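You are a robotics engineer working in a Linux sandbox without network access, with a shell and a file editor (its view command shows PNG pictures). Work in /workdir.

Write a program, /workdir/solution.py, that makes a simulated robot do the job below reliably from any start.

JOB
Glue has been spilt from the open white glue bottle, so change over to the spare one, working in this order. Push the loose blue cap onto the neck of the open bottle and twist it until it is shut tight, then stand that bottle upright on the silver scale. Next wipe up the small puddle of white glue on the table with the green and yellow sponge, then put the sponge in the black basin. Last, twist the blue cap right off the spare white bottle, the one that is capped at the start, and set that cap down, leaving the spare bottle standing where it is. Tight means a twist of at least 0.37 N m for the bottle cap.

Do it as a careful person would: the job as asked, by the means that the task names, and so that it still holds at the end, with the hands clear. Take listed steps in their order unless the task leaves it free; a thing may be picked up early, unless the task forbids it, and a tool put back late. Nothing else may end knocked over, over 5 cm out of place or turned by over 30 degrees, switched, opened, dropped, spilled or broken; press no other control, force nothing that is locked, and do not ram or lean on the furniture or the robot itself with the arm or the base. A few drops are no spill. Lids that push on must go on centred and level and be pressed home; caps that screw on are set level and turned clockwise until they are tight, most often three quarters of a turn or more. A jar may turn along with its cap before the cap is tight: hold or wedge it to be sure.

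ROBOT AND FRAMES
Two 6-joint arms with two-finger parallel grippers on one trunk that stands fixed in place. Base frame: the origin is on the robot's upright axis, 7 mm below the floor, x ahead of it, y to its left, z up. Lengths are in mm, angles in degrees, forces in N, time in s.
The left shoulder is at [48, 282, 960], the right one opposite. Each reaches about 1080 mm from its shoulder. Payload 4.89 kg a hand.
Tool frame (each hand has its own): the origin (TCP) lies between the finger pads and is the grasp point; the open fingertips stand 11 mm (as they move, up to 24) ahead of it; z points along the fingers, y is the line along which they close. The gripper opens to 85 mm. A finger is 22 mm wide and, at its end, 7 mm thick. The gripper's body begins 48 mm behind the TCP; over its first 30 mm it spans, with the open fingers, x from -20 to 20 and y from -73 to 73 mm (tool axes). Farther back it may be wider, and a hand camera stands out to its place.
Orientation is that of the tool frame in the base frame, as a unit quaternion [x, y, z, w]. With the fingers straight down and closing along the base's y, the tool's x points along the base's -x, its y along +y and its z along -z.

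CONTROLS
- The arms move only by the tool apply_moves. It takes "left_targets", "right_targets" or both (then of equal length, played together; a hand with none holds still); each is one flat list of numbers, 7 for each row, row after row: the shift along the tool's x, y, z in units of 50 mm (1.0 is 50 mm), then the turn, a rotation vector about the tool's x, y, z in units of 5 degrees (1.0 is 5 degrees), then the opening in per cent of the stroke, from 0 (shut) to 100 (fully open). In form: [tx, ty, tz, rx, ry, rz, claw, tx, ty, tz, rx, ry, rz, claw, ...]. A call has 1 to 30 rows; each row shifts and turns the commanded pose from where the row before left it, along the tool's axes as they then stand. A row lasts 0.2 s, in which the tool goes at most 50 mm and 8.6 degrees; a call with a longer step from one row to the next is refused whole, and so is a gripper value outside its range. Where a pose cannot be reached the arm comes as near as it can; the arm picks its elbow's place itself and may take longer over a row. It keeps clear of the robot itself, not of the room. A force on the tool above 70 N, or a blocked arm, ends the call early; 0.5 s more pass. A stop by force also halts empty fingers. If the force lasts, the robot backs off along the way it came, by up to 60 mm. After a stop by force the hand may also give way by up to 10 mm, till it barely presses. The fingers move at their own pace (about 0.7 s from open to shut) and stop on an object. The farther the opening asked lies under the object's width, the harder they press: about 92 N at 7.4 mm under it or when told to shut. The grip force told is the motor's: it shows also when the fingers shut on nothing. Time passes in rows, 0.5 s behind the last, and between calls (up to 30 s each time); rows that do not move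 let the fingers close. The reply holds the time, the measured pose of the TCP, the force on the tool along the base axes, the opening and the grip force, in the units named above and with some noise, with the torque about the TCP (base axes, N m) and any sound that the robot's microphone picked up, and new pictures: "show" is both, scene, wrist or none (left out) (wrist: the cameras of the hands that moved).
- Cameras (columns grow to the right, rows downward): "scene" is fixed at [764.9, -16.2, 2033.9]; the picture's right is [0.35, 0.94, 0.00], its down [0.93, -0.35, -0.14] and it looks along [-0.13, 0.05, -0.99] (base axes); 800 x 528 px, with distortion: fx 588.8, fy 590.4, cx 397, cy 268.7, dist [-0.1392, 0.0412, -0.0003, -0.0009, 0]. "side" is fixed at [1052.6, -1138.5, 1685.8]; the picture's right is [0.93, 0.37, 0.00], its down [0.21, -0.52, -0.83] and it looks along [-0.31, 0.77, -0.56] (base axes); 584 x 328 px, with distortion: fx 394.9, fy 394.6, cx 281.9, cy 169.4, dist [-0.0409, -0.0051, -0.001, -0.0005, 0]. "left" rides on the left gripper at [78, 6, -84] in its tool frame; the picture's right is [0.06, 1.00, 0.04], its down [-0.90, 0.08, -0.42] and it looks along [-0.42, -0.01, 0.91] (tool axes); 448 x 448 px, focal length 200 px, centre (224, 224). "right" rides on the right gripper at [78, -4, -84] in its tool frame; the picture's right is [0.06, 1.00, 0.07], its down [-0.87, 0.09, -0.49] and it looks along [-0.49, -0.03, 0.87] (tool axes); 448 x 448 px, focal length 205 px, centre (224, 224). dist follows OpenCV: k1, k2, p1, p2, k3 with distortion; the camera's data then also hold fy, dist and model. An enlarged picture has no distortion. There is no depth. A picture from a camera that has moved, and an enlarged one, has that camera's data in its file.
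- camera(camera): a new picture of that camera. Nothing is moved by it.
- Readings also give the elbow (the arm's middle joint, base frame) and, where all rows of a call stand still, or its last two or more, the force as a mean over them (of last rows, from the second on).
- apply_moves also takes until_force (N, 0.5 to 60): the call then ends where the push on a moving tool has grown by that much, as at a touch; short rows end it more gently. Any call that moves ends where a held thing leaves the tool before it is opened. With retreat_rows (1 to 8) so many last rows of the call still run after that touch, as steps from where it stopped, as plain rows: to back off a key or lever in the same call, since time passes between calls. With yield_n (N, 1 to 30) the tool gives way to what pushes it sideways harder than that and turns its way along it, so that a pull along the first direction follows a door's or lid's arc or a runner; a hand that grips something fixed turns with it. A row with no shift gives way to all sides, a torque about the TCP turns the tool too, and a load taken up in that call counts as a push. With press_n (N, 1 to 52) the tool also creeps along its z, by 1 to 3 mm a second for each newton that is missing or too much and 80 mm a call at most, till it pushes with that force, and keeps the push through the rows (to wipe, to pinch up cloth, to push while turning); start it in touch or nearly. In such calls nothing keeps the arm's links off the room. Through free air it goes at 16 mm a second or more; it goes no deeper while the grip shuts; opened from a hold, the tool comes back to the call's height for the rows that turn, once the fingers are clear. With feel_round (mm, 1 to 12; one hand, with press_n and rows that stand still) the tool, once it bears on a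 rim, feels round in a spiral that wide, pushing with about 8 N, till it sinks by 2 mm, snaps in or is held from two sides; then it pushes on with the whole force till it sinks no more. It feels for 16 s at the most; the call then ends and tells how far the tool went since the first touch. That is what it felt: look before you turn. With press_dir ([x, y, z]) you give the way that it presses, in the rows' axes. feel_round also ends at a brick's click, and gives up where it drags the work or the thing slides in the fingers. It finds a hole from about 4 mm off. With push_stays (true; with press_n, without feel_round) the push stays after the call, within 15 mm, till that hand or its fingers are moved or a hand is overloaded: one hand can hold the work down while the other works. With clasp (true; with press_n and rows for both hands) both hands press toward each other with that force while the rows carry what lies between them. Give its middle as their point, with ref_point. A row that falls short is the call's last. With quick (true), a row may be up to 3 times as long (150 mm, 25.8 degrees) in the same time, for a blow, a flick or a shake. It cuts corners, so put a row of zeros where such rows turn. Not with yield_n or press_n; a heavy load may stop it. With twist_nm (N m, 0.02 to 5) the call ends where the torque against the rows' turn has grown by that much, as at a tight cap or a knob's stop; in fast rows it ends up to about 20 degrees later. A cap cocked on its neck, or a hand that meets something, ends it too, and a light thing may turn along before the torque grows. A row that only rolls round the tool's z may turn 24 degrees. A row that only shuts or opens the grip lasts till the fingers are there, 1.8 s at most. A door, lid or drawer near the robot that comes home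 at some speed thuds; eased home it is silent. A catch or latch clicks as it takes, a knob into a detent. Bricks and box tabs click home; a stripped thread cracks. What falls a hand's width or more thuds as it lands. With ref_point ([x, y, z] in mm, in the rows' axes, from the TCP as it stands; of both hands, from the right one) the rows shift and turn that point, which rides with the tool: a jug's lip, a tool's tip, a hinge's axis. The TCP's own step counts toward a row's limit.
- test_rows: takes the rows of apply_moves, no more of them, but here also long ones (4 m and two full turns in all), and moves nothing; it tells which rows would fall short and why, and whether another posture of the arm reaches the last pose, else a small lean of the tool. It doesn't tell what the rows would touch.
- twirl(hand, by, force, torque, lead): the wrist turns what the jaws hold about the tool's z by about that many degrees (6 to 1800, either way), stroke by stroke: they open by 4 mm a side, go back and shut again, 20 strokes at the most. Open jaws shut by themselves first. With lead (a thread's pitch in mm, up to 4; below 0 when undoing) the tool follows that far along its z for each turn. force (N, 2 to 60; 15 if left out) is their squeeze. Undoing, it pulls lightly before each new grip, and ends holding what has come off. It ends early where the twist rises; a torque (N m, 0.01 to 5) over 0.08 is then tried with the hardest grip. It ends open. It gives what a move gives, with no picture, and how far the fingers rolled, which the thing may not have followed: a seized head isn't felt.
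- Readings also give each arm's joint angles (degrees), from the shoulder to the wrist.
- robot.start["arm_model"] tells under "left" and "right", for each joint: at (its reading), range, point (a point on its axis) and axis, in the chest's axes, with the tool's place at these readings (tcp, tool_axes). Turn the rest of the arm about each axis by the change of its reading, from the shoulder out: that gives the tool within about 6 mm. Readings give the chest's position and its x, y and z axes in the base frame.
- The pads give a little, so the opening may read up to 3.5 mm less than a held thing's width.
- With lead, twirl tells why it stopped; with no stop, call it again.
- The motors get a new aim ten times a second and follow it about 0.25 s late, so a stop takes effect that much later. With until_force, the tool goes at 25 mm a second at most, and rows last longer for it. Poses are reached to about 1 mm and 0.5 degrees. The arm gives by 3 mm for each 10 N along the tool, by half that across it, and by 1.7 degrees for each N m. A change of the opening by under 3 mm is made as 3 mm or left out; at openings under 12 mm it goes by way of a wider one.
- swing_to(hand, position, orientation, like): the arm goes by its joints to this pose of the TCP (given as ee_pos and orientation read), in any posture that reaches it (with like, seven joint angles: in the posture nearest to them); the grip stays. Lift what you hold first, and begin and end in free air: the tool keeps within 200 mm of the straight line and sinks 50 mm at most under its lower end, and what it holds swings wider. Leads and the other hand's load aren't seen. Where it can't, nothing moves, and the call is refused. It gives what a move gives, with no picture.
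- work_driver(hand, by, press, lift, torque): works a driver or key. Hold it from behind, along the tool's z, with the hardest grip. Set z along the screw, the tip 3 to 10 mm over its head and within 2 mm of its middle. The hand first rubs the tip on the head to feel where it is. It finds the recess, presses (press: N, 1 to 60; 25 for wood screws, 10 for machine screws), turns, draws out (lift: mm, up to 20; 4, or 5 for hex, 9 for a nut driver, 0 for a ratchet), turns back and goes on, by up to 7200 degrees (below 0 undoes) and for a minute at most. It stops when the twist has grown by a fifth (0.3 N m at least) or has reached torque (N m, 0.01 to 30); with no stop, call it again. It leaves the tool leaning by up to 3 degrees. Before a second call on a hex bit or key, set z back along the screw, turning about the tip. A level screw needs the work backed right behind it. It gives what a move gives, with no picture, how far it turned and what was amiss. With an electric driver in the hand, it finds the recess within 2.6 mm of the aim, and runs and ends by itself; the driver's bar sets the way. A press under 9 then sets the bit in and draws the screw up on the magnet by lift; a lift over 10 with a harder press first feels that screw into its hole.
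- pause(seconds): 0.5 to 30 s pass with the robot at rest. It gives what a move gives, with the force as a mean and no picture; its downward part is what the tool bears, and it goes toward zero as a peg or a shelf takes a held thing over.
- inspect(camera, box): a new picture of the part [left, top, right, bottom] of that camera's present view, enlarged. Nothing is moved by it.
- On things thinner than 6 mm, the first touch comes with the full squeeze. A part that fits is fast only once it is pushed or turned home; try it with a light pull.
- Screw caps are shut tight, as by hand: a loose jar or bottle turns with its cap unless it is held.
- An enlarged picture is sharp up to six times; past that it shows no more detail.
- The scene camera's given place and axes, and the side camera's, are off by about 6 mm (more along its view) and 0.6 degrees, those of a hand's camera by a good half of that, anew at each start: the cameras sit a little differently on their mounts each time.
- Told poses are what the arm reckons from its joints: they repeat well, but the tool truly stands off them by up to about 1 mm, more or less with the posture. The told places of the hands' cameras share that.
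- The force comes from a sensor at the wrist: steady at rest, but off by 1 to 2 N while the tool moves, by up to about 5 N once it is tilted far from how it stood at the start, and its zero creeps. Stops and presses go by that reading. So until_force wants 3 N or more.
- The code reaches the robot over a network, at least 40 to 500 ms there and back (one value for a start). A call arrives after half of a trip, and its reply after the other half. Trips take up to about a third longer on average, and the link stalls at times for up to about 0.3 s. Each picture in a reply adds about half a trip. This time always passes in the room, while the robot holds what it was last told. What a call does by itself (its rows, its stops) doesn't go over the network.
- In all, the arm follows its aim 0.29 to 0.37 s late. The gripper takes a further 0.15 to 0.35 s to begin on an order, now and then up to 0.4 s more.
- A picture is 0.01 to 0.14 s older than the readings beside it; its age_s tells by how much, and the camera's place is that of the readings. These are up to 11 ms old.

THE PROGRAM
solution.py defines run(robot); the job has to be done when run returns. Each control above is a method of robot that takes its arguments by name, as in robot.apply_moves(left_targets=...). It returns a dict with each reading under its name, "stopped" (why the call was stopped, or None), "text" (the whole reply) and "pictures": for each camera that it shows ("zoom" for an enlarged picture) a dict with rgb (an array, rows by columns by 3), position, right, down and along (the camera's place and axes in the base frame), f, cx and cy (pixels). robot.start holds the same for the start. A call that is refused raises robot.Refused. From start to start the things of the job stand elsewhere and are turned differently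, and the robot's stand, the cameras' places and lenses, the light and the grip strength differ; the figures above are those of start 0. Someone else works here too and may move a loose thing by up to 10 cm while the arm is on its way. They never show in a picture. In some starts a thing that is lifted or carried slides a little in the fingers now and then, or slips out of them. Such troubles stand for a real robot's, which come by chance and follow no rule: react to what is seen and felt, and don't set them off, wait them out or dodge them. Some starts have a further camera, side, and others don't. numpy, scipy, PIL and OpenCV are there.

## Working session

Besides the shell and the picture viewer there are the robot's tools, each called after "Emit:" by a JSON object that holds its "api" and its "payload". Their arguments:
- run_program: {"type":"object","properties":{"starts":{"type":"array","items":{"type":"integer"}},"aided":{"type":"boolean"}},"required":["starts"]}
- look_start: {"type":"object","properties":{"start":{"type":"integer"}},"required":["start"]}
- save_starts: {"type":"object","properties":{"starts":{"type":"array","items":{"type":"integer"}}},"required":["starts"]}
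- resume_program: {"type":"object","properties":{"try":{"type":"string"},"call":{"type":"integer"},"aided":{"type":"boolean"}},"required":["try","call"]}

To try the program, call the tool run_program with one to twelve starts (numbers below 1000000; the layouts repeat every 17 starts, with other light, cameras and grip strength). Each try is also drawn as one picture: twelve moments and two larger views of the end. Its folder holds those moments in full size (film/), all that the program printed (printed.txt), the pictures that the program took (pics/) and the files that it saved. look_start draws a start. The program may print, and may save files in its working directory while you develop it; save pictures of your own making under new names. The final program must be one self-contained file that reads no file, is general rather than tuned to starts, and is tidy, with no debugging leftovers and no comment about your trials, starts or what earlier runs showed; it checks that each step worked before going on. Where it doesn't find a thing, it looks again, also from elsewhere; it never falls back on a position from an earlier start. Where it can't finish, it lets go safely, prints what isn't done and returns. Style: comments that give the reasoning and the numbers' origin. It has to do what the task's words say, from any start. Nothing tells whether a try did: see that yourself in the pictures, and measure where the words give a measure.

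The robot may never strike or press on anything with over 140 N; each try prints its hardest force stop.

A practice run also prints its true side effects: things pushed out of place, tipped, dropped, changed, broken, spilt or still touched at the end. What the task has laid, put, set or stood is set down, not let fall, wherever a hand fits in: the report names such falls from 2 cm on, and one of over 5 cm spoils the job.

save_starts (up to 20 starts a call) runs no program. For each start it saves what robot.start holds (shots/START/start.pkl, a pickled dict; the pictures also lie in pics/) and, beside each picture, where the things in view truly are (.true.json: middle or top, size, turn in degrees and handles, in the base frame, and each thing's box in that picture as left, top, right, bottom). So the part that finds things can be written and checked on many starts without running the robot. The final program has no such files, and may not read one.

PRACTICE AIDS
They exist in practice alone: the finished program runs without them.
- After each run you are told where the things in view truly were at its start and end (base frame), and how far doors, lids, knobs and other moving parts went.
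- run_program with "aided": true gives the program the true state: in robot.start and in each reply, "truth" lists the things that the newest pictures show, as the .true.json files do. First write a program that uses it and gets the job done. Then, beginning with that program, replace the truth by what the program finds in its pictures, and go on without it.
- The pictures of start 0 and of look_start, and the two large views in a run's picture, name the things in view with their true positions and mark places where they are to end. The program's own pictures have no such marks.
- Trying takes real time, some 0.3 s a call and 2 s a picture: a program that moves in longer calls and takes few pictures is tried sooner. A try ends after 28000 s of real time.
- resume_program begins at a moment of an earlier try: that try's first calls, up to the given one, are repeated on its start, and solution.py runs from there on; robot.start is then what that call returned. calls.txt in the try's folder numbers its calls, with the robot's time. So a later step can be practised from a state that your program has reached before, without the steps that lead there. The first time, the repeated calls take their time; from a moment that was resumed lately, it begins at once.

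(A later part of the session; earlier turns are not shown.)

View /tmp/m0.png

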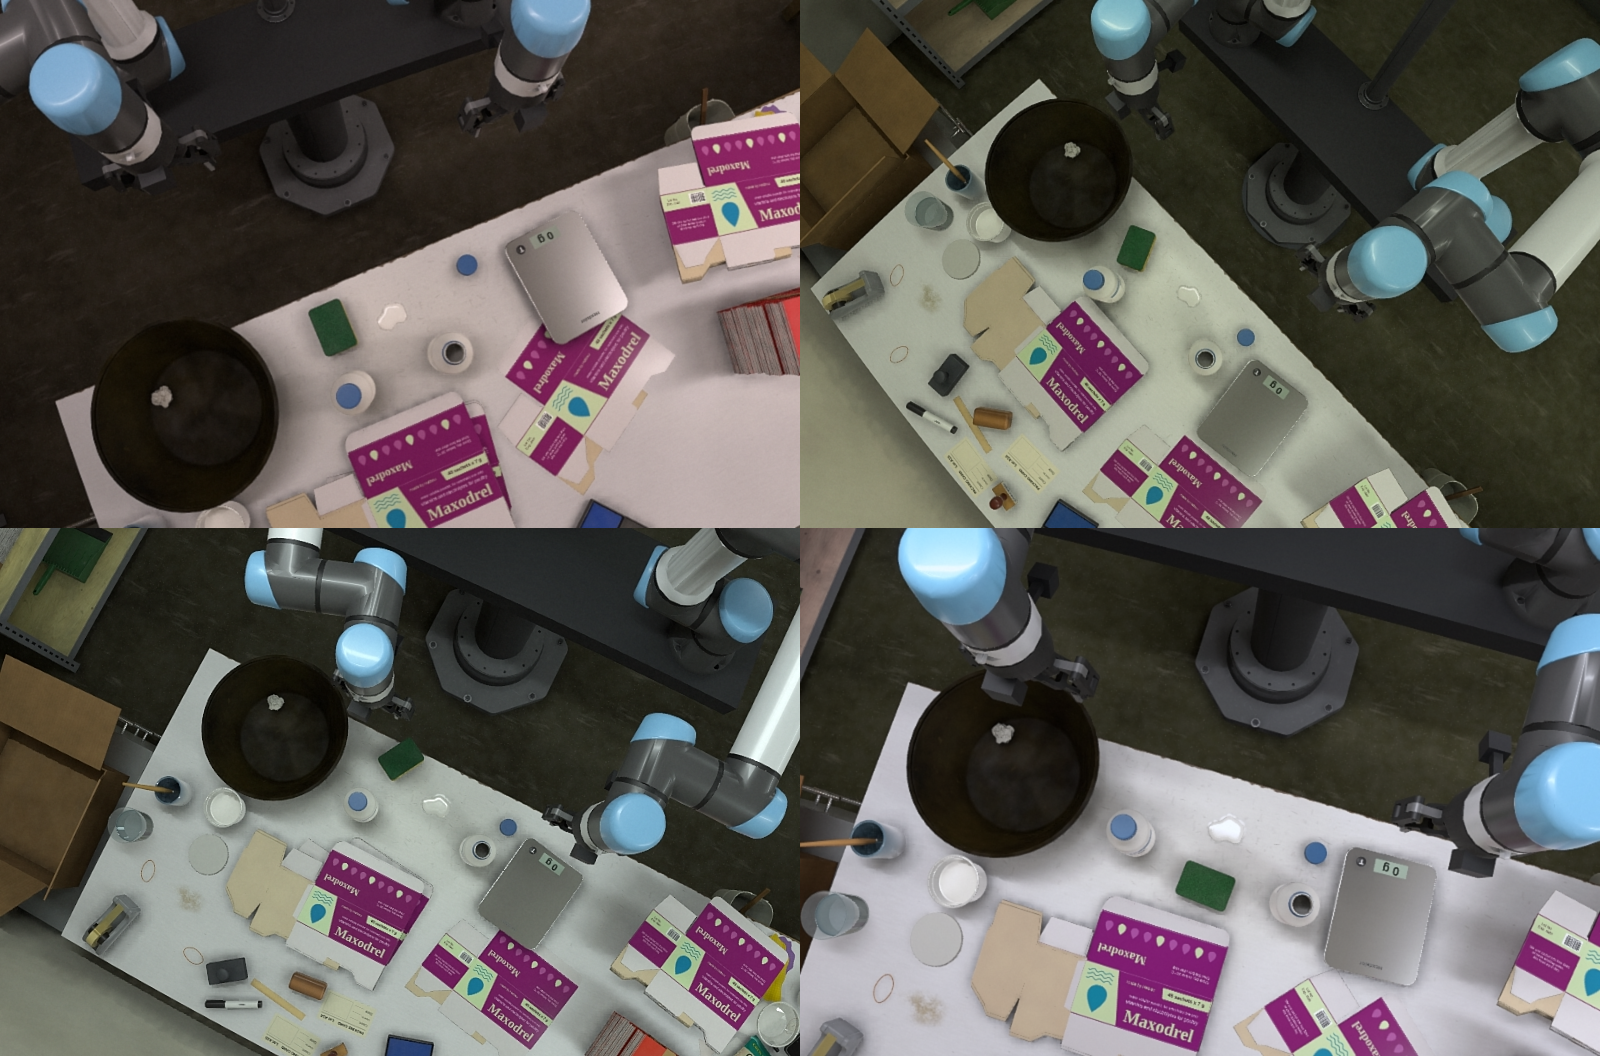

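```bash
mkdir -p /workdir/dev; cd /workdir; cat > dev/common.py <<'E'
import pickle,json,cv2,numpy as np
def load(s): return pickle.load(open(f'/workdir/shots/{s}/start.pkl','rb'))
def truth(s):
    out=[]
    import glob
    for f in sorted(glob.glob(f'/workdir/shots/{s}/pics/*.true.json')):
        out+=json.load(open(f))['things']
    return out
def project(c,P):
    P=np.asarray(P,float)-c['position']
    z=P@c['along'];x=P@c['right']/z;y=P@c['down']/z
    if c.get('dist') is not None:
        k1,k2,p1,p2,k3=c['dist'];r2=x*x+y*y;k=1+k1*r2+k2*r2**2+k3*r2**3
        x,y=x*k+2*p1*x*y+p2*(r2+2*x*x),y*k+p1*(r2+2*y*y)+2*p2*x*y
    return np.stack([c['cx']+c['f']*x,c['cy']+c.get('fy',c['f'])*y],-1)
def top(c,z,x0,x1,y0,y1,res):
    X,Y=np.meshgrid(np.arange(x0,x1,res),np.arange(y0,y1,res),indexing='ij')
    uv=project(c,np.stack([X,Y,np.full_like(X,z,dtype=float)],-1)).astype(np.float32)
    return cv2.remap(c['rgb'],uv[...,0],uv[...,1],cv2.INTER_LINEAR)
E
cd dev; python3 -c "
from common import *
ims=[]
for s in range(18):
    d=load(s);t=truth(s);z=[x for x in t if x['name']=='glue bottle'][0]['foot_top_z'][0]
    im=top(d['pictures']['scene'],z,450,950,-600,620,2.0).copy();cv2.putText(im,str(s),(5,25),0,0.8,(255,255,0),2);ims.append(im)
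cv2.imwrite('/tmp/a.png',np.vstack([np.hstack(ims[i:i+3]) for i in range(0,18,3)])[...,::-1])
"
```

```text
(no output)
```

View /tmp/a.png

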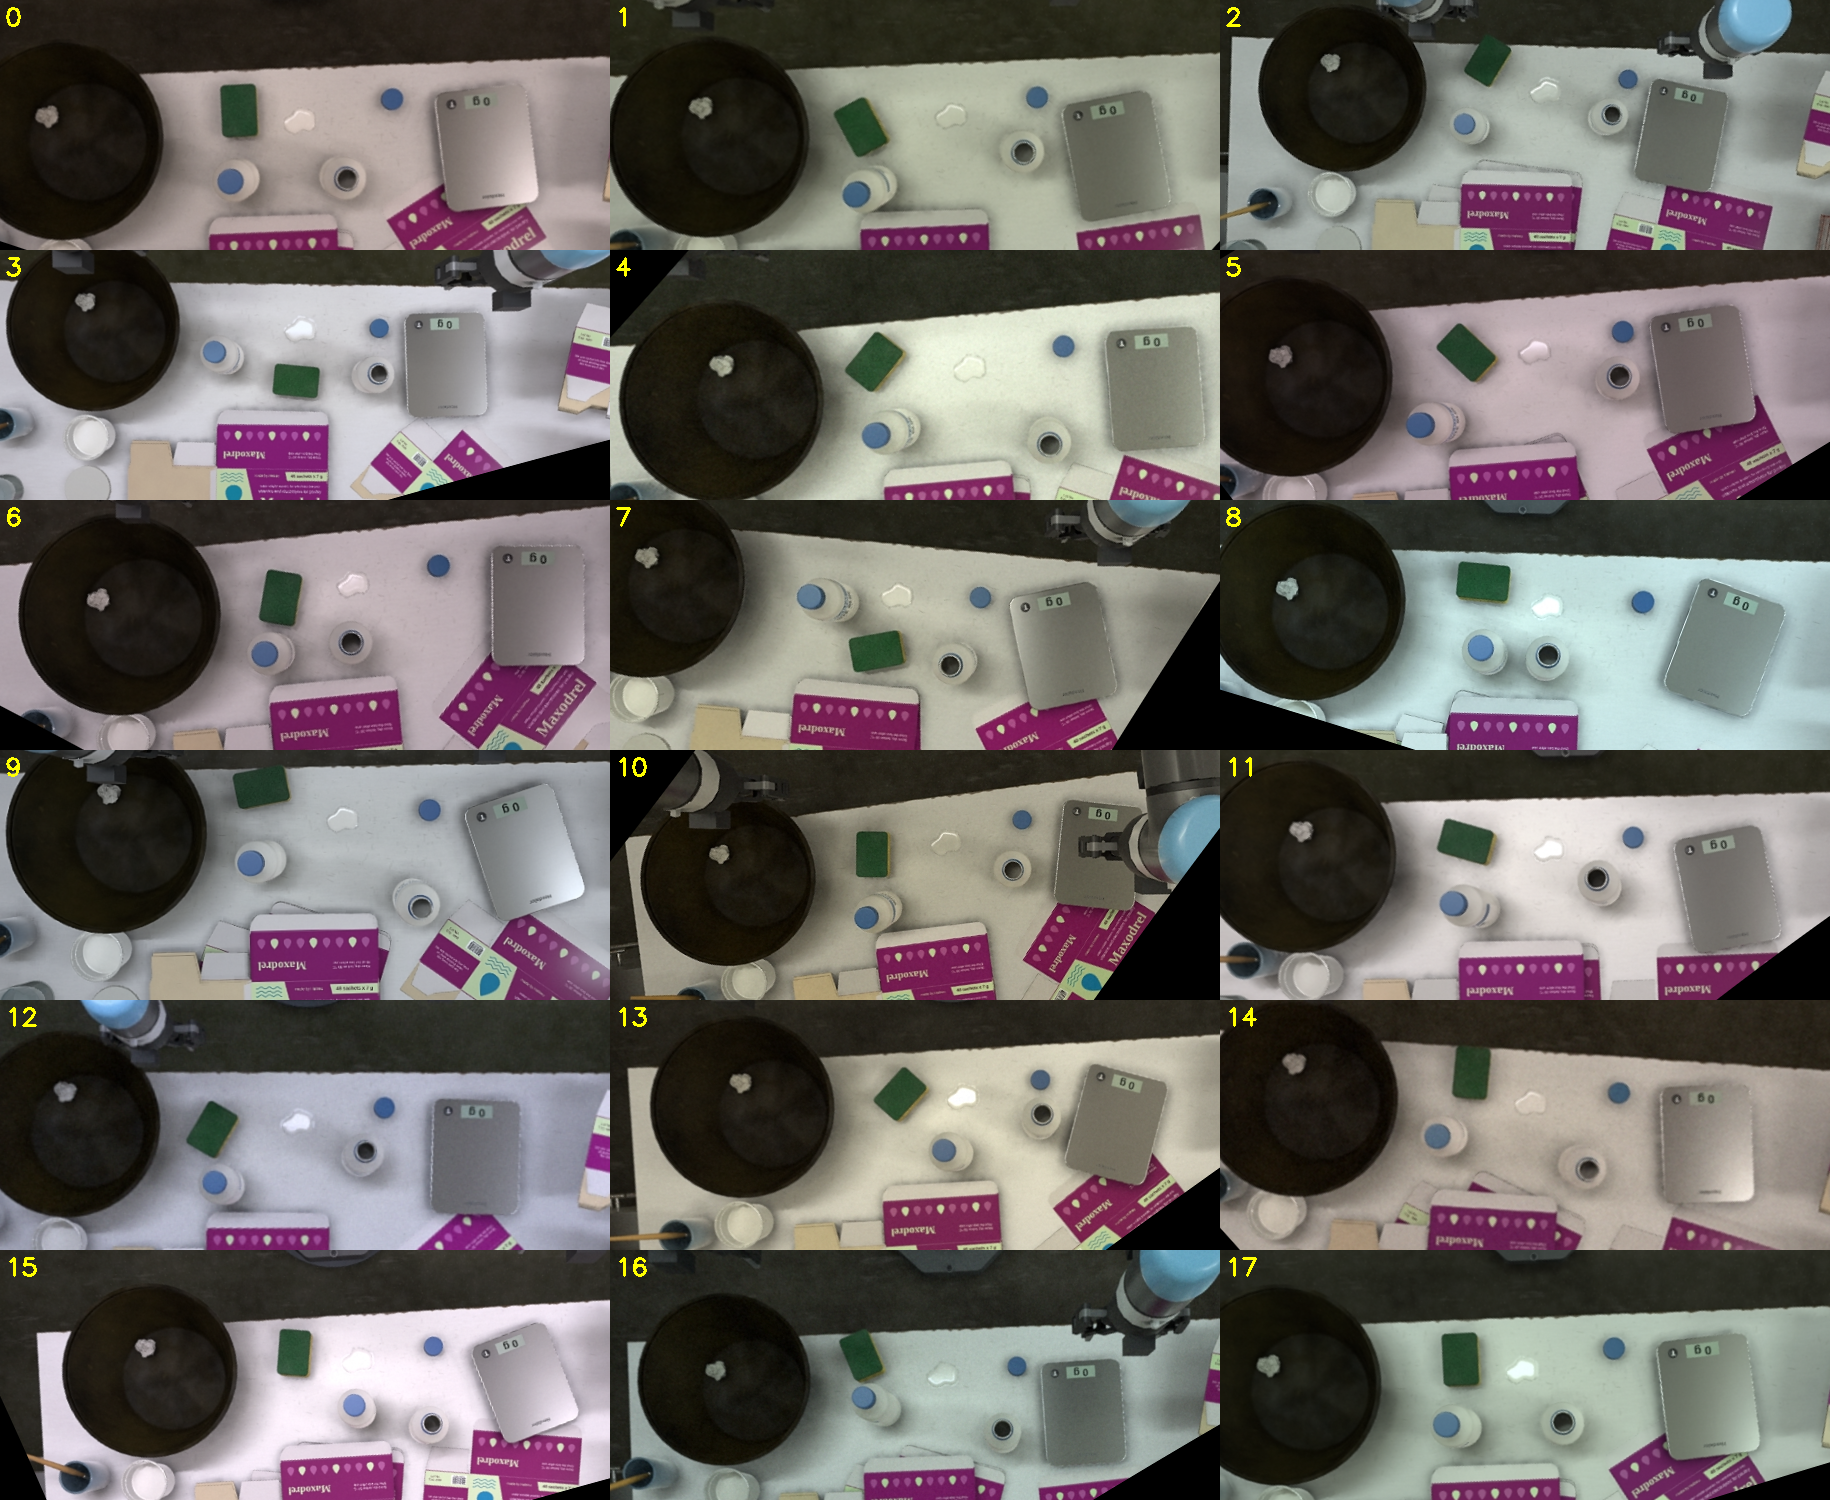

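```bash
cd /workdir; cat > dev/lib0.py <<'E'
import numpy as np, cv2, pickle, json
from scipy.spatial.transform import Rotation as Rot
np.set_printoptions(precision=1,suppress=True,linewidth=200)
UP=np.array([0,0,1.])
def down(yaw=0.,lean=0.):
    return Rot.from_euler('z',yaw,degrees=True).as_matrix()@Rot.from_euler('y',-lean,degrees=True).as_matrix()@np.diag([-1.,1,-1])
def level(az,pitch):
    a,p=np.radians([az,pitch]);z=np.array([np.cos(a)*np.cos(p),np.sin(a)*np.cos(p),-np.sin(p)])
    y=np.array([np.sin(a),-np.cos(a),0]);return np.column_stack([np.cross(y,z),y,z])
class Model:
    def __init__(s,start,side):
        m=start['arm_model'][side];A=np.array(start['chest axes']).T;o=np.array(start['chest position'])
        s.at=np.array(m['at']);s.rng=np.array(m['range']);s.pt=np.array(m['point'])@A.T+o;s.ax=np.array(m['axis'])@A.T
        s.tcp=A@m['tcp']+o;s.R=A@np.array(m['tool_axes']).T
    def fk(s,q):
        R=np.eye(3);t=np.zeros(3);P=[];Ax=[]
        for p,a,d in zip(s.pt,s.ax,np.radians(np.array(q)-s.at)):
            P.append(R@p+t);Ax.append(R@a)
            r=Rot.from_rotvec(a*d).as_matrix();t=t+R@(p-r@p);R=R@r
        return R@s.tcp+t,R@s.R,np.array(P),np.array(Ax)
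    def ik(s,p,R,q):
        q=np.array(q,float)
        for i in range(60):
            t,r,P,A=s.fk(q);e=np.r_[(p-t)/300,Rot.from_matrix(R@r.T).as_rotvec()]
            if np.abs(e).max()<1e-3: return q
            J=np.c_[np.cross(A,t-P)/300,A].T
            d=J.T@np.linalg.solve(J@J.T+1e-3*np.eye(6),e);q+=np.degrees(d*min(1,0.4/np.abs(d).max()))
        return None
class Rig:
    def __init__(s,robot):
        s.r=robot;s.last=dict(robot.start);s.open={h:min(100,robot.start[h+'_finger_gap']/0.85) for h in('left','right')}
    def call(s,name,**kw):
        r=getattr(s.r,name)(**kw);s.last.update(r);return r
    def pos(s,h): return np.array(s.last[h+'_ee_pos'])
    def R(s,h): return Rot.from_quat(s.last[h+'_orientation']).as_matrix()
    def move(s,h,p=None,R=None,step=40,turn=8,gap=None,**kw):
        p0,R0=s.pos(h),s.R(h);p=p0 if p is None else np.array(p,float);R=R0 if R is None else R
        if gap is not None: s.open[h]=float(np.clip(gap/0.85,0,100))
        rv=Rot.from_matrix(R0.T@R).as_rotvec();n=max(1,int(np.ceil(max(np.linalg.norm(p-p0)/step,np.degrees(np.linalg.norm(rv))/turn))))
        rows=[[*((R0@Rot.from_rotvec(rv*i/n).as_matrix()).T@(p-p0)/n/50),*(np.degrees(rv)/n/5),s.open[h]] for i in range(n)]
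        for i in range(0,n,30):
            r=s.call('apply_moves',**{h+'_targets':[float(x) for row in rows[i:i+30] for x in row]},**kw)
            if r['stopped']: print('STOP',r['stopped']);break
        return r
    def still(s,h,n=1,gap=None,**kw):
        if gap is not None: s.open[h]=float(np.clip(gap/0.85,0,100))
        return s.call('apply_moves',**{h+'_targets':[0,0,0,0,0,0,s.open[h]]*n},**kw)
    def swing(s,h,p,R,like=None):
        kw={} if like is None else {'like':[float(x) for x in like]}
        return s.call('swing_to',hand=h,position=[float(x) for x in p],orientation=[float(x) for x in Rot.from_matrix(R).as_quat()],**kw)
    def pic(s,c): return s.call('camera',camera=c)['pictures'][c]
    def say(s,tag,h):
        l=s.last;print(tag,h,'t',l['time_s'],'p',l[h+'_ee_pos'],'F',l[h+'_force'],'M',l[h+'_moment'],'gap',l[h+'_finger_gap'],l[h+'_finger_force'],'q',l[h+'_joint angles'],l.get('stopped'))
def extra(r):
    return [l for l in r['text'].split('\n') if not l.startswith(('left_','right_','chest','time_s'))]
def things(t,name): return [x for x in t if x['name']==name]
E
cd dev; python3 -c "
from lib0 import *;from common import *
d=load(0)
for side,sg in(('right',-1),('left',1)):
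  m=Model(d,side)
  for p,az in(((500,sg*200,1150),-sg*20),((500,sg*200,1150),0),((795,79,910),-sg*20),((795,79,910),-sg*0)):
    q=m.ik(np.array(p,float),level(az,12),[10,10,0,90,0,-90,0]);print(side,p,az,q, m.fk(q)[2][3:].tolist() if 0 else '')
"
cat lib0.py > ../solution.py; cat >> ../solution.py <<'E'
def run(robot):
    g=Rig(robot);T=robot.start['truth']
    if isinstance(T,dict): print(T.keys());T=T['things']
    b=np.array(things(T,'glue bottle')[0]['centre']);z0,z1=things(T,'glue bottle')[0]['foot_top_z']
    cap=np.array(min(things(T,'bottle cap'),key=lambda x:x['centre'][2])['centre'])
    g.move('left',[cap[0],cap[1],z0+80],down());g.say('a','left');g.pic('left')
    r=robot.inspect(camera='left',box=[160,140,288,268]);print(r['text'],{k:v for k,v in r['pictures']['zoom'].items() if k!='rgb'},r['pictures']['zoom']['rgb'].shape,list(r))
    g.move('left',[cap[0],cap[1],z1+70],down())
    g.move('left',[b[0],b[1],z1+70],down());g.say('a','left');g.pic('left')
    robot.inspect(camera='left',box=[160,140,288,268])
    g.move('left',[550,300,z1+100],down())
    m=Model(robot.start,'right')
    p=np.array([560,-150,1150.]);R=level(30,10);q=m.ik(p,R,[10,10,0,90,0,-90,0]);print(q)
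    try:
        r=g.swing('right',p,R,q);print(extra(r));g.say('sw','right')
    except robot.Refused as e:
        print('refused',e);return
    R=level(15,0);t=np.array([b[0],b[1],z0+90])
    g.move('right',t-R[:,2]*120+UP*150,R);g.move('right',t-R[:,2]*120,R);g.say('pre','right');g.pic('right');g.pic('side');g.pic('scene')
    robot.inspect(camera='right',box=[124,60,324,300])
    robot.inspect(camera='side',box=[180,60,380,220])
E
```

```text
right (500, -200, 1150) 20 [  1.4 -19.9   0.  118.9  -3.6 -71.8  -4. ] 
right (500, -200, 1150) 0 [  20.7  -12.8    0.   114.1   -1.5 -110.2    4.5] 
right (795, 79, 910) 20 [ 27.5  49.    0.   68.4  15.3 -97.4   1.6] 
right (795, 79, 910) 0 [  34.1   55.8    0.    55.3    6.8 -123.2    8. ] 
left (500, 200, 1150) -20 [  1.3 -20.    0.  119.   -3.6 -71.7  -4. ] 
left (500, 200, 1150) 0 [  20.7  -12.9    0.   114.1   -1.6 -110.2    4.5] 
left (795, 79, 910) -20 [ 13.4  38.6   0.   88.1  24.6 -83.6  -1.4] 
left (795, 79, 910) 0 [  21.5   42.     0.    81.7   20.9 -111.1    4.7] 
```

Emit:
{"api": "run_program", "payload": {"starts": [0], "aided": true}}

```text
start 0: the program ran to its end; ended at 17 s after 16 calls; force stops 0; side effects: sponge was laid on the spill, not wiped over it; picture: runs/002_start0/film.png
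truly, at the start (base frame, mm): glue bottle middle [795.0, 79.0, 918.0], turned 118.0 degrees; kitchen scale pan top [757.0, 370.0, 842.0], turned -83.0 degrees; sponge middle [667.0, -118.0, 839.0]; black basin top [729.0, -420.0, 826.0], turned -79.0 degrees; glue bottle middle [800.0, -118.0, 918.0], turned 16.0 degrees; kitchen scale tare button middle [654.0, 298.0, 843.0], slid to -0.0 (shut 0.0, open 2.0); bottle cap middle [643.0, 183.0, 831.0], turned -142.0 degrees
truly, at the end (base frame, mm): glue bottle middle [795.0, 79.0, 918.0], turned 118.0 degrees; kitchen scale pan top [757.0, 370.0, 842.0], turned -83.0 degrees; sponge middle [667.0, -118.0, 839.0]; black basin top [729.0, -420.0, 826.0], turned -79.0 degrees; glue bottle middle [800.0, -118.0, 918.0], turned 16.0 degrees; bottle cap middle [643.0, 183.0, 831.0], turned -142.0 degrees; bottle cap middle [800.0, -118.0, 1008.0], turned 16.0 degrees; tuck flap middle [889.0, -50.0, 834.0], turned to 0.0 degrees (shut 0.0, open 90.0); tuck flap middle [893.0, -53.0, 836.0], turned to 0.0 degrees (shut 0.0, open 90.0); kitchen scale tare button middle [654.0, 298.0, 843.0], slid to -0.0 (shut 0.0, open 2.0); tuck flap middle [805.0, 271.0, 823.0], turned to 0.0 degrees (shut 0.0, open 90.0); lid panel middle [953.0, -47.0, 834.0], turned to 0.2 degrees (shut 0.0, open -90.0); lid panel middle [957.0, -50.0, 836.0], turned to 0.1 degrees (shut 0.0, open -90.0); lid panel middle [961.0, -51.0, 833.0], turned to 0.1 degrees (shut 0.0, open -90.0); lid panel middle [858.0, 306.0, 823.0], turned to 0.3 degrees (shut 0.0, open -90.0); outer dust flap middle [973.0, 171.0, 824.0], turned to 0.0 degrees (shut 0.0, open 90.0)
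truly, parts that move: kitchen scale tare button slides from 0 (shut) to 2 (open) mm: -0 at the start, -0 to -0 on the way, -0 at the end; tuck flap turns from 0 (shut) to 90 (open) degrees: 0 at the start, 0 to 0 on the way, 0 at the end; lid panel turns from 0 (shut) to -90 (open) degrees: 0.3 at the start, 0.3 to 0.3 on the way, 0.3 at the end; outer dust flap turns from 0 (shut) to 90 (open) degrees: 0 at the start, 0 to 0 on the way, 0 at the end; tuck flap turns from 0 (shut) to 90 (open) degrees: 0 at the start, 0 to 0 on the way, 0 at the end; tuck flap turns from 0 (shut) to 90 (open) degrees: 0 at the start, 0 to 0 on the way, 0 at the end; front panel turns from 180 (shut) to 90 (open) degrees: 180 at the start, 180 to 180 on the way, 180 at the end; lid panel turns from 0 (shut) to -90 (open) degrees: 0.2 at the start, 0.2 to 0.2 on the way, 0.2 at the end
a left t 2.7 p [642.7, 183.1, 901.5] F [-0.7, -0.5, -0.2] M [0.09, -0.1, 0.0] gap 85.3 0.1 q [9.8, 24.9, 0.0, 96.1, 120.8, 90.0, 9.8] None
3.50 times; it has an f, cx and cy of its own {'position': array([565.2, 188.6, 986.1]), 'right': array([-0.1,  1. , -0. ]), 'down': array([0.9, 0.1, 0.4]), 'along': array([ 0.4, -0. , -0.9]), 'f': 700.0, 'cx': 224.0, 'cy': 294.0, 'age_s': 0.121} (448, 448, 3) ['stopped', 'text', '3.50 times; it has an f, cx and cy of its own', 'truth', 'pictures']
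a left t 6.3 p [794.9, 78.0, 1083.3] F [-0.4, 0.2, -0.6] M [-0.04, -0.04, -0.01] gap 85.3 0.0 q [15.4, 48.0, 0.0, 30.0, 78.0, 90.1, 15.4] None
[  3.3  -8.2   0.  111.5   2.2 -63.7  -5. ]
[]
sw right t 12.8 p [559.8, -150.4, 1150.0] F [-1.5, -1.3, -1.4] M [0.28, -0.06, 0.11] gap 85.3 0.0 q [3.0, -8.3, 0.0, 111.7, 2.5, -63.3, -5.0] None
pre right t 16.4 p [678.7, 47.9, 912.7] F [-1.6, -1.9, -1.0] M [0.21, -0.02, 0.24] gap 85.3 0.2 q [32.5, 38.8, 0.0, 96.4, 45.0, -107.4, 0.0] None
```

```bash
cd /workdir; ls runs/002_start0 runs/002_start0/pics runs/002_start0/film; cat runs/002_start0/calls.txt | cut -c1-150; cat > dev/mont.py <<'E'
import sys,cv2,numpy as np
def mont(fs,cols,out='/tmp/a.png',h=448):
    ims=[cv2.imread(f) if isinstance(f,str) else f for f in fs]
    ims=[cv2.resize(i,(int(i.shape[1]*h/i.shape[0]),h),interpolation=cv2.INTER_AREA if i.shape[0]>h else cv2.INTER_CUBIC) for i in ims]
    for i,f in zip(ims,fs):
        if isinstance(f,str): cv2.putText(i,f.split('/')[-1][:-4],(3,14),0,0.5,(0,255,255),1)
    rows=[np.hstack(ims[i:i+cols]) for i in range(0,len(ims),cols)];W=max(r.shape[1] for r in rows)
    cv2.imwrite(out,np.vstack([np.pad(r,((0,0),(0,W-r.shape[1]),(0,0))) for r in rows]))
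if __name__=='__main__': mont(sys.argv[3:],int(sys.argv[1]),h=int(sys.argv[2]))
E
python3 dev/mont.py 4 448 $(ls runs/002_start0/pics/*.png | grep -v 000_)
```

```text
runs/002_start0:
calls.txt
film
film.png
pics
printed.txt
solution.py

runs/002_start0/film:
00_0s.png
01_0s.png
02_6s.png
03_6s.png
04_6s.png
05_13s.png
06_13s.png
07_17s.png
08_17s.png
09_17s.png
10_17s.png
11_17s.png

runs/002_start0/pics:
000_left.json
000_left.png
000_right.json
000_right.png
000_scene.json
000_scene.png
000_side.json
000_side.png
002_left.json
002_left.png
003_zoom.json
003_zoom.png
007_left.json
007_left.png
008_zoom.json
008_zoom.png
014_right.json
014_right.png
015_side.json
015_side.png
016_scene.json
016_scene.png
017_zoom.json
017_zoom.png
018_zoom.json
018_zoom.png
1 2.7 s apply_moves
2 2.8 s camera
3 2.9 s inspect
4 4.6 s apply_moves
5 6.3 s apply_moves
6 6.3 s camera
7 6.4 s inspect
8 8.9 s apply_moves
9 12.8 s swing_to
10 14.9 s apply_moves
11 16.4 s apply_moves
12 16.5 s camera
13 16.6 s camera
14 16.7 s camera
15 16.8 s inspect
16 16.8 s inspect
```

View /tmp/a.png

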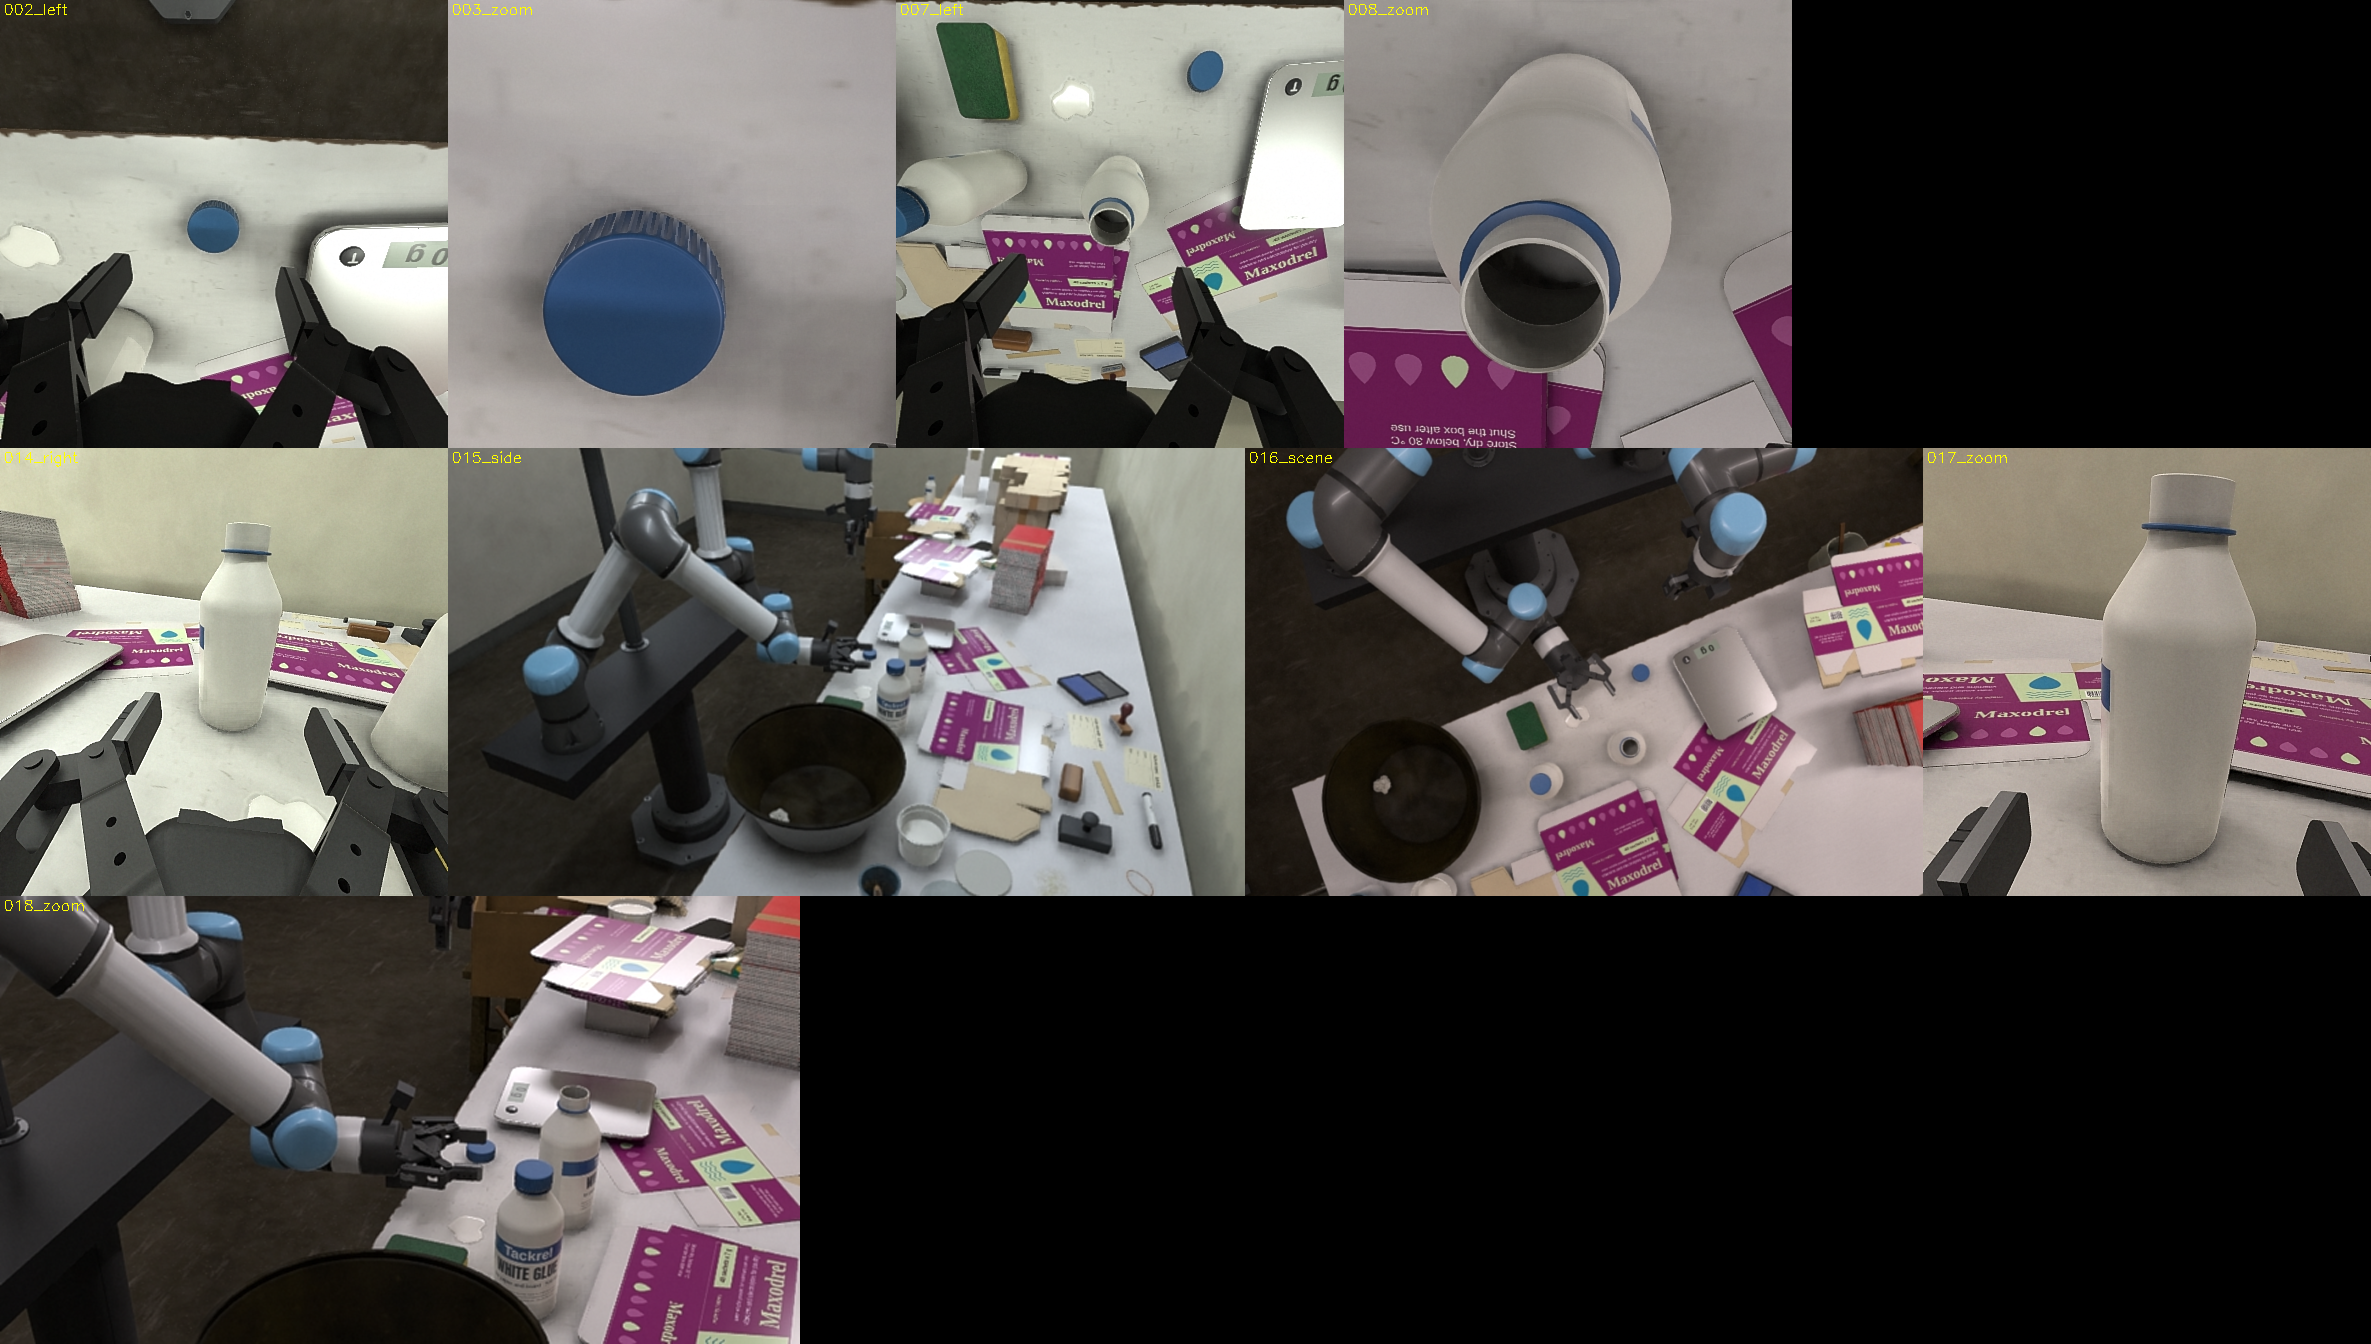

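```bash
cd /workdir/dev; cat >> common.py <<'E'
def pic(path):
    c=json.load(open(path[:-4]+'.json'));c={k:(np.array(v) if isinstance(v,list) else v) for k,v in c.items()}
    c['rgb']=cv2.imread(path)[...,::-1].copy();return c
E
python3 -c "
from common import *
c=pic('../runs/002_start0/pics/017_zoom.png')
b=np.array([795,79,822.]);d=b-c['position'];d[2]=0;d/=np.linalg.norm(d);r=np.array([d[1],-d[0],0])
U,Z=np.meshgrid(np.arange(-60,60,.25),np.arange(210,-15,-.25))
uv=project(c,b+U[...,None]*r+Z[...,None]*np.array([0,0,1])).astype(np.float32)
im=cv2.remap(c['rgb'],uv[...,0],uv[...,1],cv2.INTER_CUBIC)[...,::-1].copy()
for z in range(0,210,10): cv2.line(im,(0,(210-z)*4),(480,(210-z)*4),(0,0,255),1);cv2.putText(im,str(z),(0,(210-z)*4),0,.4,(0,0,0))
for u in range(-50,60,10): cv2.line(im,((u+60)*4,0),((u+60)*4,900),(0,160,0),1)
cv2.imwrite('/tmp/a.png',im)
"
cat lib0.py > ../solution.py; cat >> ../solution.py <<'E'
def run(robot):
    g=Rig(robot);T=robot.start['truth']
    B=things(T,'glue bottle')[0];b=np.array(B['centre']);z0,z1=B['foot_top_z'];s=(z1-z0)/191
    cap=np.array(min(things(T,'bottle cap'),key=lambda x:x['centre'][2])['centre'])
    def tr(tag):
        r=robot.camera(camera='side');print(tag,[(x['name'][:8],x['centre'],x['yaw'],x['tilt']) for x in r['truth'] if x['name'] in('glue bottle','bottle cap')])
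    L='left';Rr='right'
    g.move(L,[cap[0],cap[1],z0+80],down(),gap=62);g.say('a',L)
    g.move(L,[cap[0],cap[1],z0+35],down());
    r=g.move(L,[cap[0],cap[1],z0+10],down(),step=2,until_force=5);g.say('touch',L);print(extra(r))
    g.move(L,[cap[0],cap[1],z0+25],down());
    g.still(L,1,gap=38);g.say('grip',L)
    g.move(L,[cap[0],cap[1],z1+70],down());g.say('up',L);tr('lift');g.pic(L)
    m=Model(robot.start,'right')
    p=np.array([560,-150,1150.]);R=level(30,10);q=m.ik(p,R,[10,10,0,90,0,-90,0])
    r=g.swing('right',p,R,q)
    R=level(15,10);t=np.array([b[0],b[1],z0+75])
    g.move('right',t-R[:,2]*120+UP*150,R);g.move('right',t-R[:,2]*120,R);g.move(Rr,t,R,step=15);g.say('at',Rr)
    g.still(Rr,1,gap=70);g.say('grip',Rr);tr('held')
    g.move(L,[b[0],b[1],z1+50],down());g.pic(L);g.pic(Rr)
    g.move(L,[b[0],b[1],z1+30],down());g.say('over',L)
    r=g.move(L,[b[0],b[1],z1],down(),step=2,until_force=6);g.say('on',L);print(extra(r));tr('on');g.pic(Rr)
    r=g.still(L,5,press_n=20);g.say('press',L);print(extra(r));tr('pressed')
    r=g.call('twirl',hand=L,by=720,force=20,torque=0.55,lead=3);g.say('twirl',L);g.say('',Rr);print(extra(r));tr('twirled');g.pic(Rr)
E
```

```text
(no output)
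```

View /tmp/a.png

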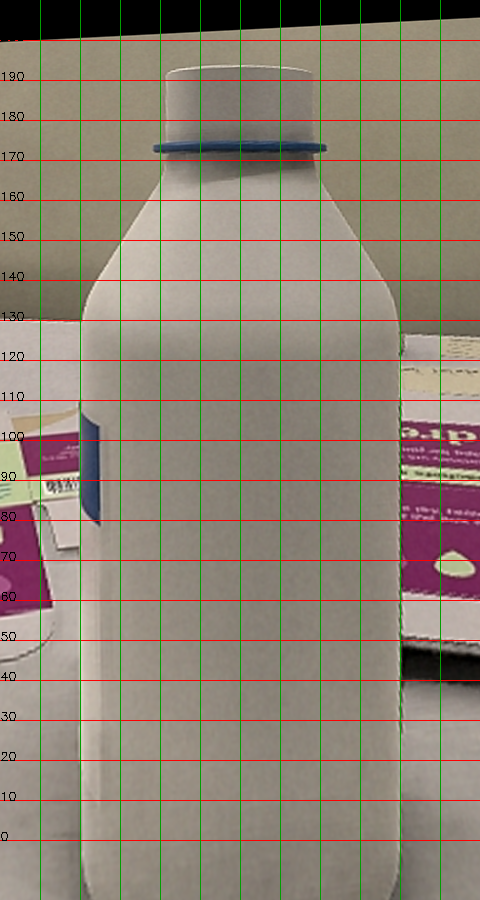

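Emit:
{"api": "run_program", "payload": {"starts": [0], "aided": true}}

```text
start 0: the program ran to its end; ended at 86 s after 26 calls; force stops 0; side effects: glue bottle is still touched; sponge was laid on the spill, not wiped over it; picture: runs/003_start0/film.png
truly, at the start (base frame, mm): glue bottle middle [795.0, 79.0, 918.0], turned 118.0 degrees; kitchen scale pan top [757.0, 370.0, 842.0], turned -83.0 degrees; sponge middle [667.0, -118.0, 839.0]; black basin top [729.0, -420.0, 826.0], turned -79.0 degrees; glue bottle middle [800.0, -118.0, 918.0], turned 16.0 degrees; kitchen scale tare button middle [654.0, 298.0, 843.0], slid to -0.0 (shut 0.0, open 2.0); bottle cap middle [643.0, 183.0, 831.0], turned -142.0 degrees
truly, at the end (base frame, mm): glue bottle middle [796.0, 79.0, 918.0], turned 118.0 degrees; kitchen scale pan top [757.0, 370.0, 842.0], turned -83.0 degrees; sponge middle [667.0, -118.0, 839.0]; black basin top [729.0, -420.0, 826.0], turned -79.0 degrees; glue bottle middle [800.0, -118.0, 918.0], turned 16.0 degrees; bottle cap middle [805.0, 79.0, 1014.0], turned -130.0 degrees; tuck flap middle [889.0, -50.0, 834.0], turned to 0.0 degrees (shut 0.0, open 90.0); tuck flap middle [893.0, -53.0, 836.0], turned to 0.0 degrees (shut 0.0, open 90.0); bottle cap middle [800.0, -118.0, 1008.0], turned 16.0 degrees; tuck flap middle [805.0, 271.0, 823.0], turned to 0.0 degrees (shut 0.0, open 90.0); lid panel middle [953.0, -47.0, 834.0], turned to 0.2 degrees (shut 0.0, open -90.0); outer dust flap middle [973.0, 171.0, 824.0], turned to 0.0 degrees (shut 0.0, open 90.0); lid panel middle [957.0, -50.0, 836.0], turned to 0.1 degrees (shut 0.0, open -90.0); lid panel middle [961.0, -51.0, 833.0], turned to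 0.1 degrees (shut 0.0, open -90.0); lid panel middle [858.0, 306.0, 823.0], turned to 0.3 degrees (shut 0.0, open -90.0); kitchen scale tare button middle [654.0, 298.0, 843.0], slid to -0.0 (shut 0.0, open 2.0)
truly, parts that move: kitchen scale tare button slides from 0 (shut) to 2 (open) mm: -0 at the start, -0 to -0 on the way, -0 at the end; tuck flap turns from 0 (shut) to 90 (open) degrees: 0 at the start, 0 to 0 on the way, 0 at the end; lid panel turns from 0 (shut) to -90 (open) degrees: 0.3 at the start, 0.3 to 0.3 on the way, 0.3 at the end; outer dust flap turns from 0 (shut) to 90 (open) degrees: 0 at the start, 0 to 0 on the way, 0 at the end; tuck flap turns from 0 (shut) to 90 (open) degrees: 0 at the start, 0 to 0 on the way, 0 at the end; tuck flap turns from 0 (shut) to 90 (open) degrees: 0 at the start, 0 to 0 on the way, 0 at the end; front panel turns from 180 (shut) to 90 (open) degrees: 180 at the start, 180 to 180 on the way, 180 at the end; lid panel turns from 0 (shut) to -90 (open) degrees: 0.2 at the start, 0.2 to 0.2 on the way, 0.2 at the end
00.0, -118.0, 1008.0], 16.0, 0)]
at right t 21.5 p [795.3, 78.8, 896.9] F [-1.5, -1.7, -0.7] M [0.22, -0.02, 0.22] gap 85.3 0.1 q [29.3, 50.9, 0.0, 68.3, 19.1, -104.2, 2.5] None
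grip right t 23.0 p [795.2, 78.8, 897.0] F [-2.2, -1.9, -0.5] M [0.24, -0.15, 0.21] gap 72.9 20.9 q [29.3, 50.9, 0.0, 68.3, 19.1, -104.2, 2.5] None
held [('glue bot', [796.0, 79.0, 918.0], 118.0, 0), ('glue bot', [800.0, -118.0, 918.0], 16.0, 0), ('bottle c', [642.0, 183.0, 1067.0], -142.0, 0), ('bottle c', [800.0, -118.0, 1008.0], 16.0, 0)]
over left t 26.5 p [794.9, 78.9, 1043.3] F [-1.4, 0.2, -0.9] M [-0.03, -0.19, 0.0] gap 42.4 35.2 q [15.4, 46.5, 0.0, 38.7, 85.2, 90.0, 15.4] None
STOP stopped in row 6 (left hand): the force on the tool changed by as much as was asked; the commanded pose now lies on the row's line, as far along as the tool got
on left t 28.3 p [794.8, 78.9, 1037.7] F [-0.7, 0.2, 0.6] M [-0.02, -0.07, 0.01] gap 42.4 35.2 q [15.4, 46.2, 0.0, 40.1, 86.5, 90.0, 15.4] stopped in row 6 (left hand): the force on the tool changed by as much as was asked; the commanded pose now lies on the row's line, as far along as the tool got
["left joints allow a turn about the tool's z of: [190.0, -160.0]", "stopped in row 6 (left hand): the force on the tool changed by as much as was asked; the commanded pose now lies on the row's line, as far along as the tool got"]
on [('glue bot', [796.0, 79.0, 918.0], 118.0, 0), ('glue bot', [800.0, -118.0, 918.0], 16.0, 0), ('bottle c', [794.0, 79.0, 1021.0], -142.0, 0), ('bottle c', [800.0, -118.0, 1008.0], 16.0, 0)]
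press left t 30.1 p [794.2, 79.0, 1030.7] F [-3.4, -1.1, 11.3] M [0.05, 0.06, 0.02] gap 42.4 35.6 q [15.3, 45.9, 0.0, 41.7, 88.0, 89.9, 15.3] None
["left joints allow a turn about the tool's z of: [190.0, -160.0]"]
pressed [('glue bot', [796.0, 79.0, 918.0], 118.0, 0), ('glue bot', [800.0, -118.0, 918.0], 16.0, 0), ('bottle c', [793.0, 79.0, 1015.0], -140.0, 16), ('bottle c', [800.0, -118.0, 1008.0], 16.0, 0)]
twirl left t 86.2 p [795.7, 78.1, 1032.8] F [-0.2, 0.0, -0.5] M [-0.01, -0.01, 0.0] gap 61.9 0.2 q [15.3, 46.1, 0.0, 41.1, 87.7, 89.5, 15.3] None
 right t 86.2 p [795.0, 78.8, 897.0] F [-0.8, -1.6, -0.8] M [0.14, 0.0, 0.19] gap 72.5 23.1 q [29.3, 50.9, 0.0, 68.4, 19.1, -104.2, 2.4] None
['fingers rolled: 720.0', 'strokes: 6']
twirled [('glue bot', [796.0, 79.0, 918.0], 118.0, 0), ('glue bot', [800.0, -118.0, 918.0], 16.0, 0), ('bottle c', [805.0, 79.0, 1014.0], -130.0, 40), ('bottle c', [800.0, -118.0, 1008.0], 16.0, 0)]
```

```bash
cd /workdir; cut -c1-260 runs/003_start0/printed.txt | head -8; cat runs/003_start0/calls.txt | tr '\n' ';'; python3 dev/mont.py 3 448 $(ls runs/003_start0/pics/*.png | grep -v 000_ | grep -v side)
```

```text
a left t 2.7 p [642.7, 183.1, 902.4] F [-0.8, -0.6, -0.2] M [0.1, -0.11, 0.0] gap 62.4 0.1 q [9.8, 24.8, 0.0, 96.0, 120.8, 90.0, 9.8] None
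STOP stopped in row 12 (left hand): the force on the tool changed by as much as was asked; the commanded pose now lies on the row's line, as far along as the tool got
touch left t 6.7 p [643.4, 182.9, 840.1] F [0.0, -0.1, 0.4] M [0.05, -0.01, 0.0] gap 62.4 0.2 q [9.8, 29.7, 0.0, 99.3, 129.0, 90.0, 9.8] stopped in row 12 (left hand): the force on the tool changed by as much as was asked; the commanded pose now lies on the ro
["left joints allow a turn about the tool's z of: [180.0, -160.0]", "stopped in row 12 (left hand): the force on the tool changed by as much as was asked; the commanded pose now lies on the row's line, as far along as the tool got"]
grip left t 9.6 p [643.3, 182.8, 846.9] F [-0.3, 0.2, 0.2] M [-0.03, -0.03, -0.02] gap 42.4 35.7 q [9.8, 29.1, 0.0, 99.0, 128.2, 90.0, 9.8] None
up left t 11.4 p [642.4, 183.0, 1083.8] F [-0.5, 0.9, -0.3] M [-0.12, -0.07, 0.0] gap 42.4 35.1 q [9.8, 17.0, 0.0, 78.9, 95.8, 90.0, 9.8] None
lift [('glue bot', [795.0, 79.0, 918.0], 118.0, 0), ('glue bot', [800.0, -118.0, 918.0], 16.0, 0), ('bottle c', [642.0, 183.0, 1068.0], -142.0, 0), ('bottle c', [800.0, -118.0, 1008.0], 16.0, 0)]
at right t 21.5 p [795.3, 78.8, 896.9] F [-1.5, -1.7, -0.7] M [0.22, -0.02, 0.22] gap 85.3 0.1 q [29.3, 50.9, 0.0, 68.3, 19.1, -104.2, 2.5] None
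1 2.7 s apply_moves;2 3.8 s apply_moves;3 6.7 s apply_moves;4 7.6 s apply_moves;5 9.6 s apply_moves;6 11.4 s apply_moves;7 11.5 s camera;8 11.6 s camera;9 15.5 s swing_to;10 17.6 s apply_moves;11 19.2 s apply_moves;12 21.5 s apply_moves;13 23.0 s apply_moves;14 23.0 s camera;15 25.4 s apply_moves;16 25.5 s camera;17 25.6 s camera;18 26.5 s apply_moves;19 28.3 s apply_moves;20 28.3 s camera;21 28.4 s camera;22 30.1 s apply_moves;23 30.2 s camera;24 86.2 s twirl;25 86.2 s camera;26 86.3 s camera;
```

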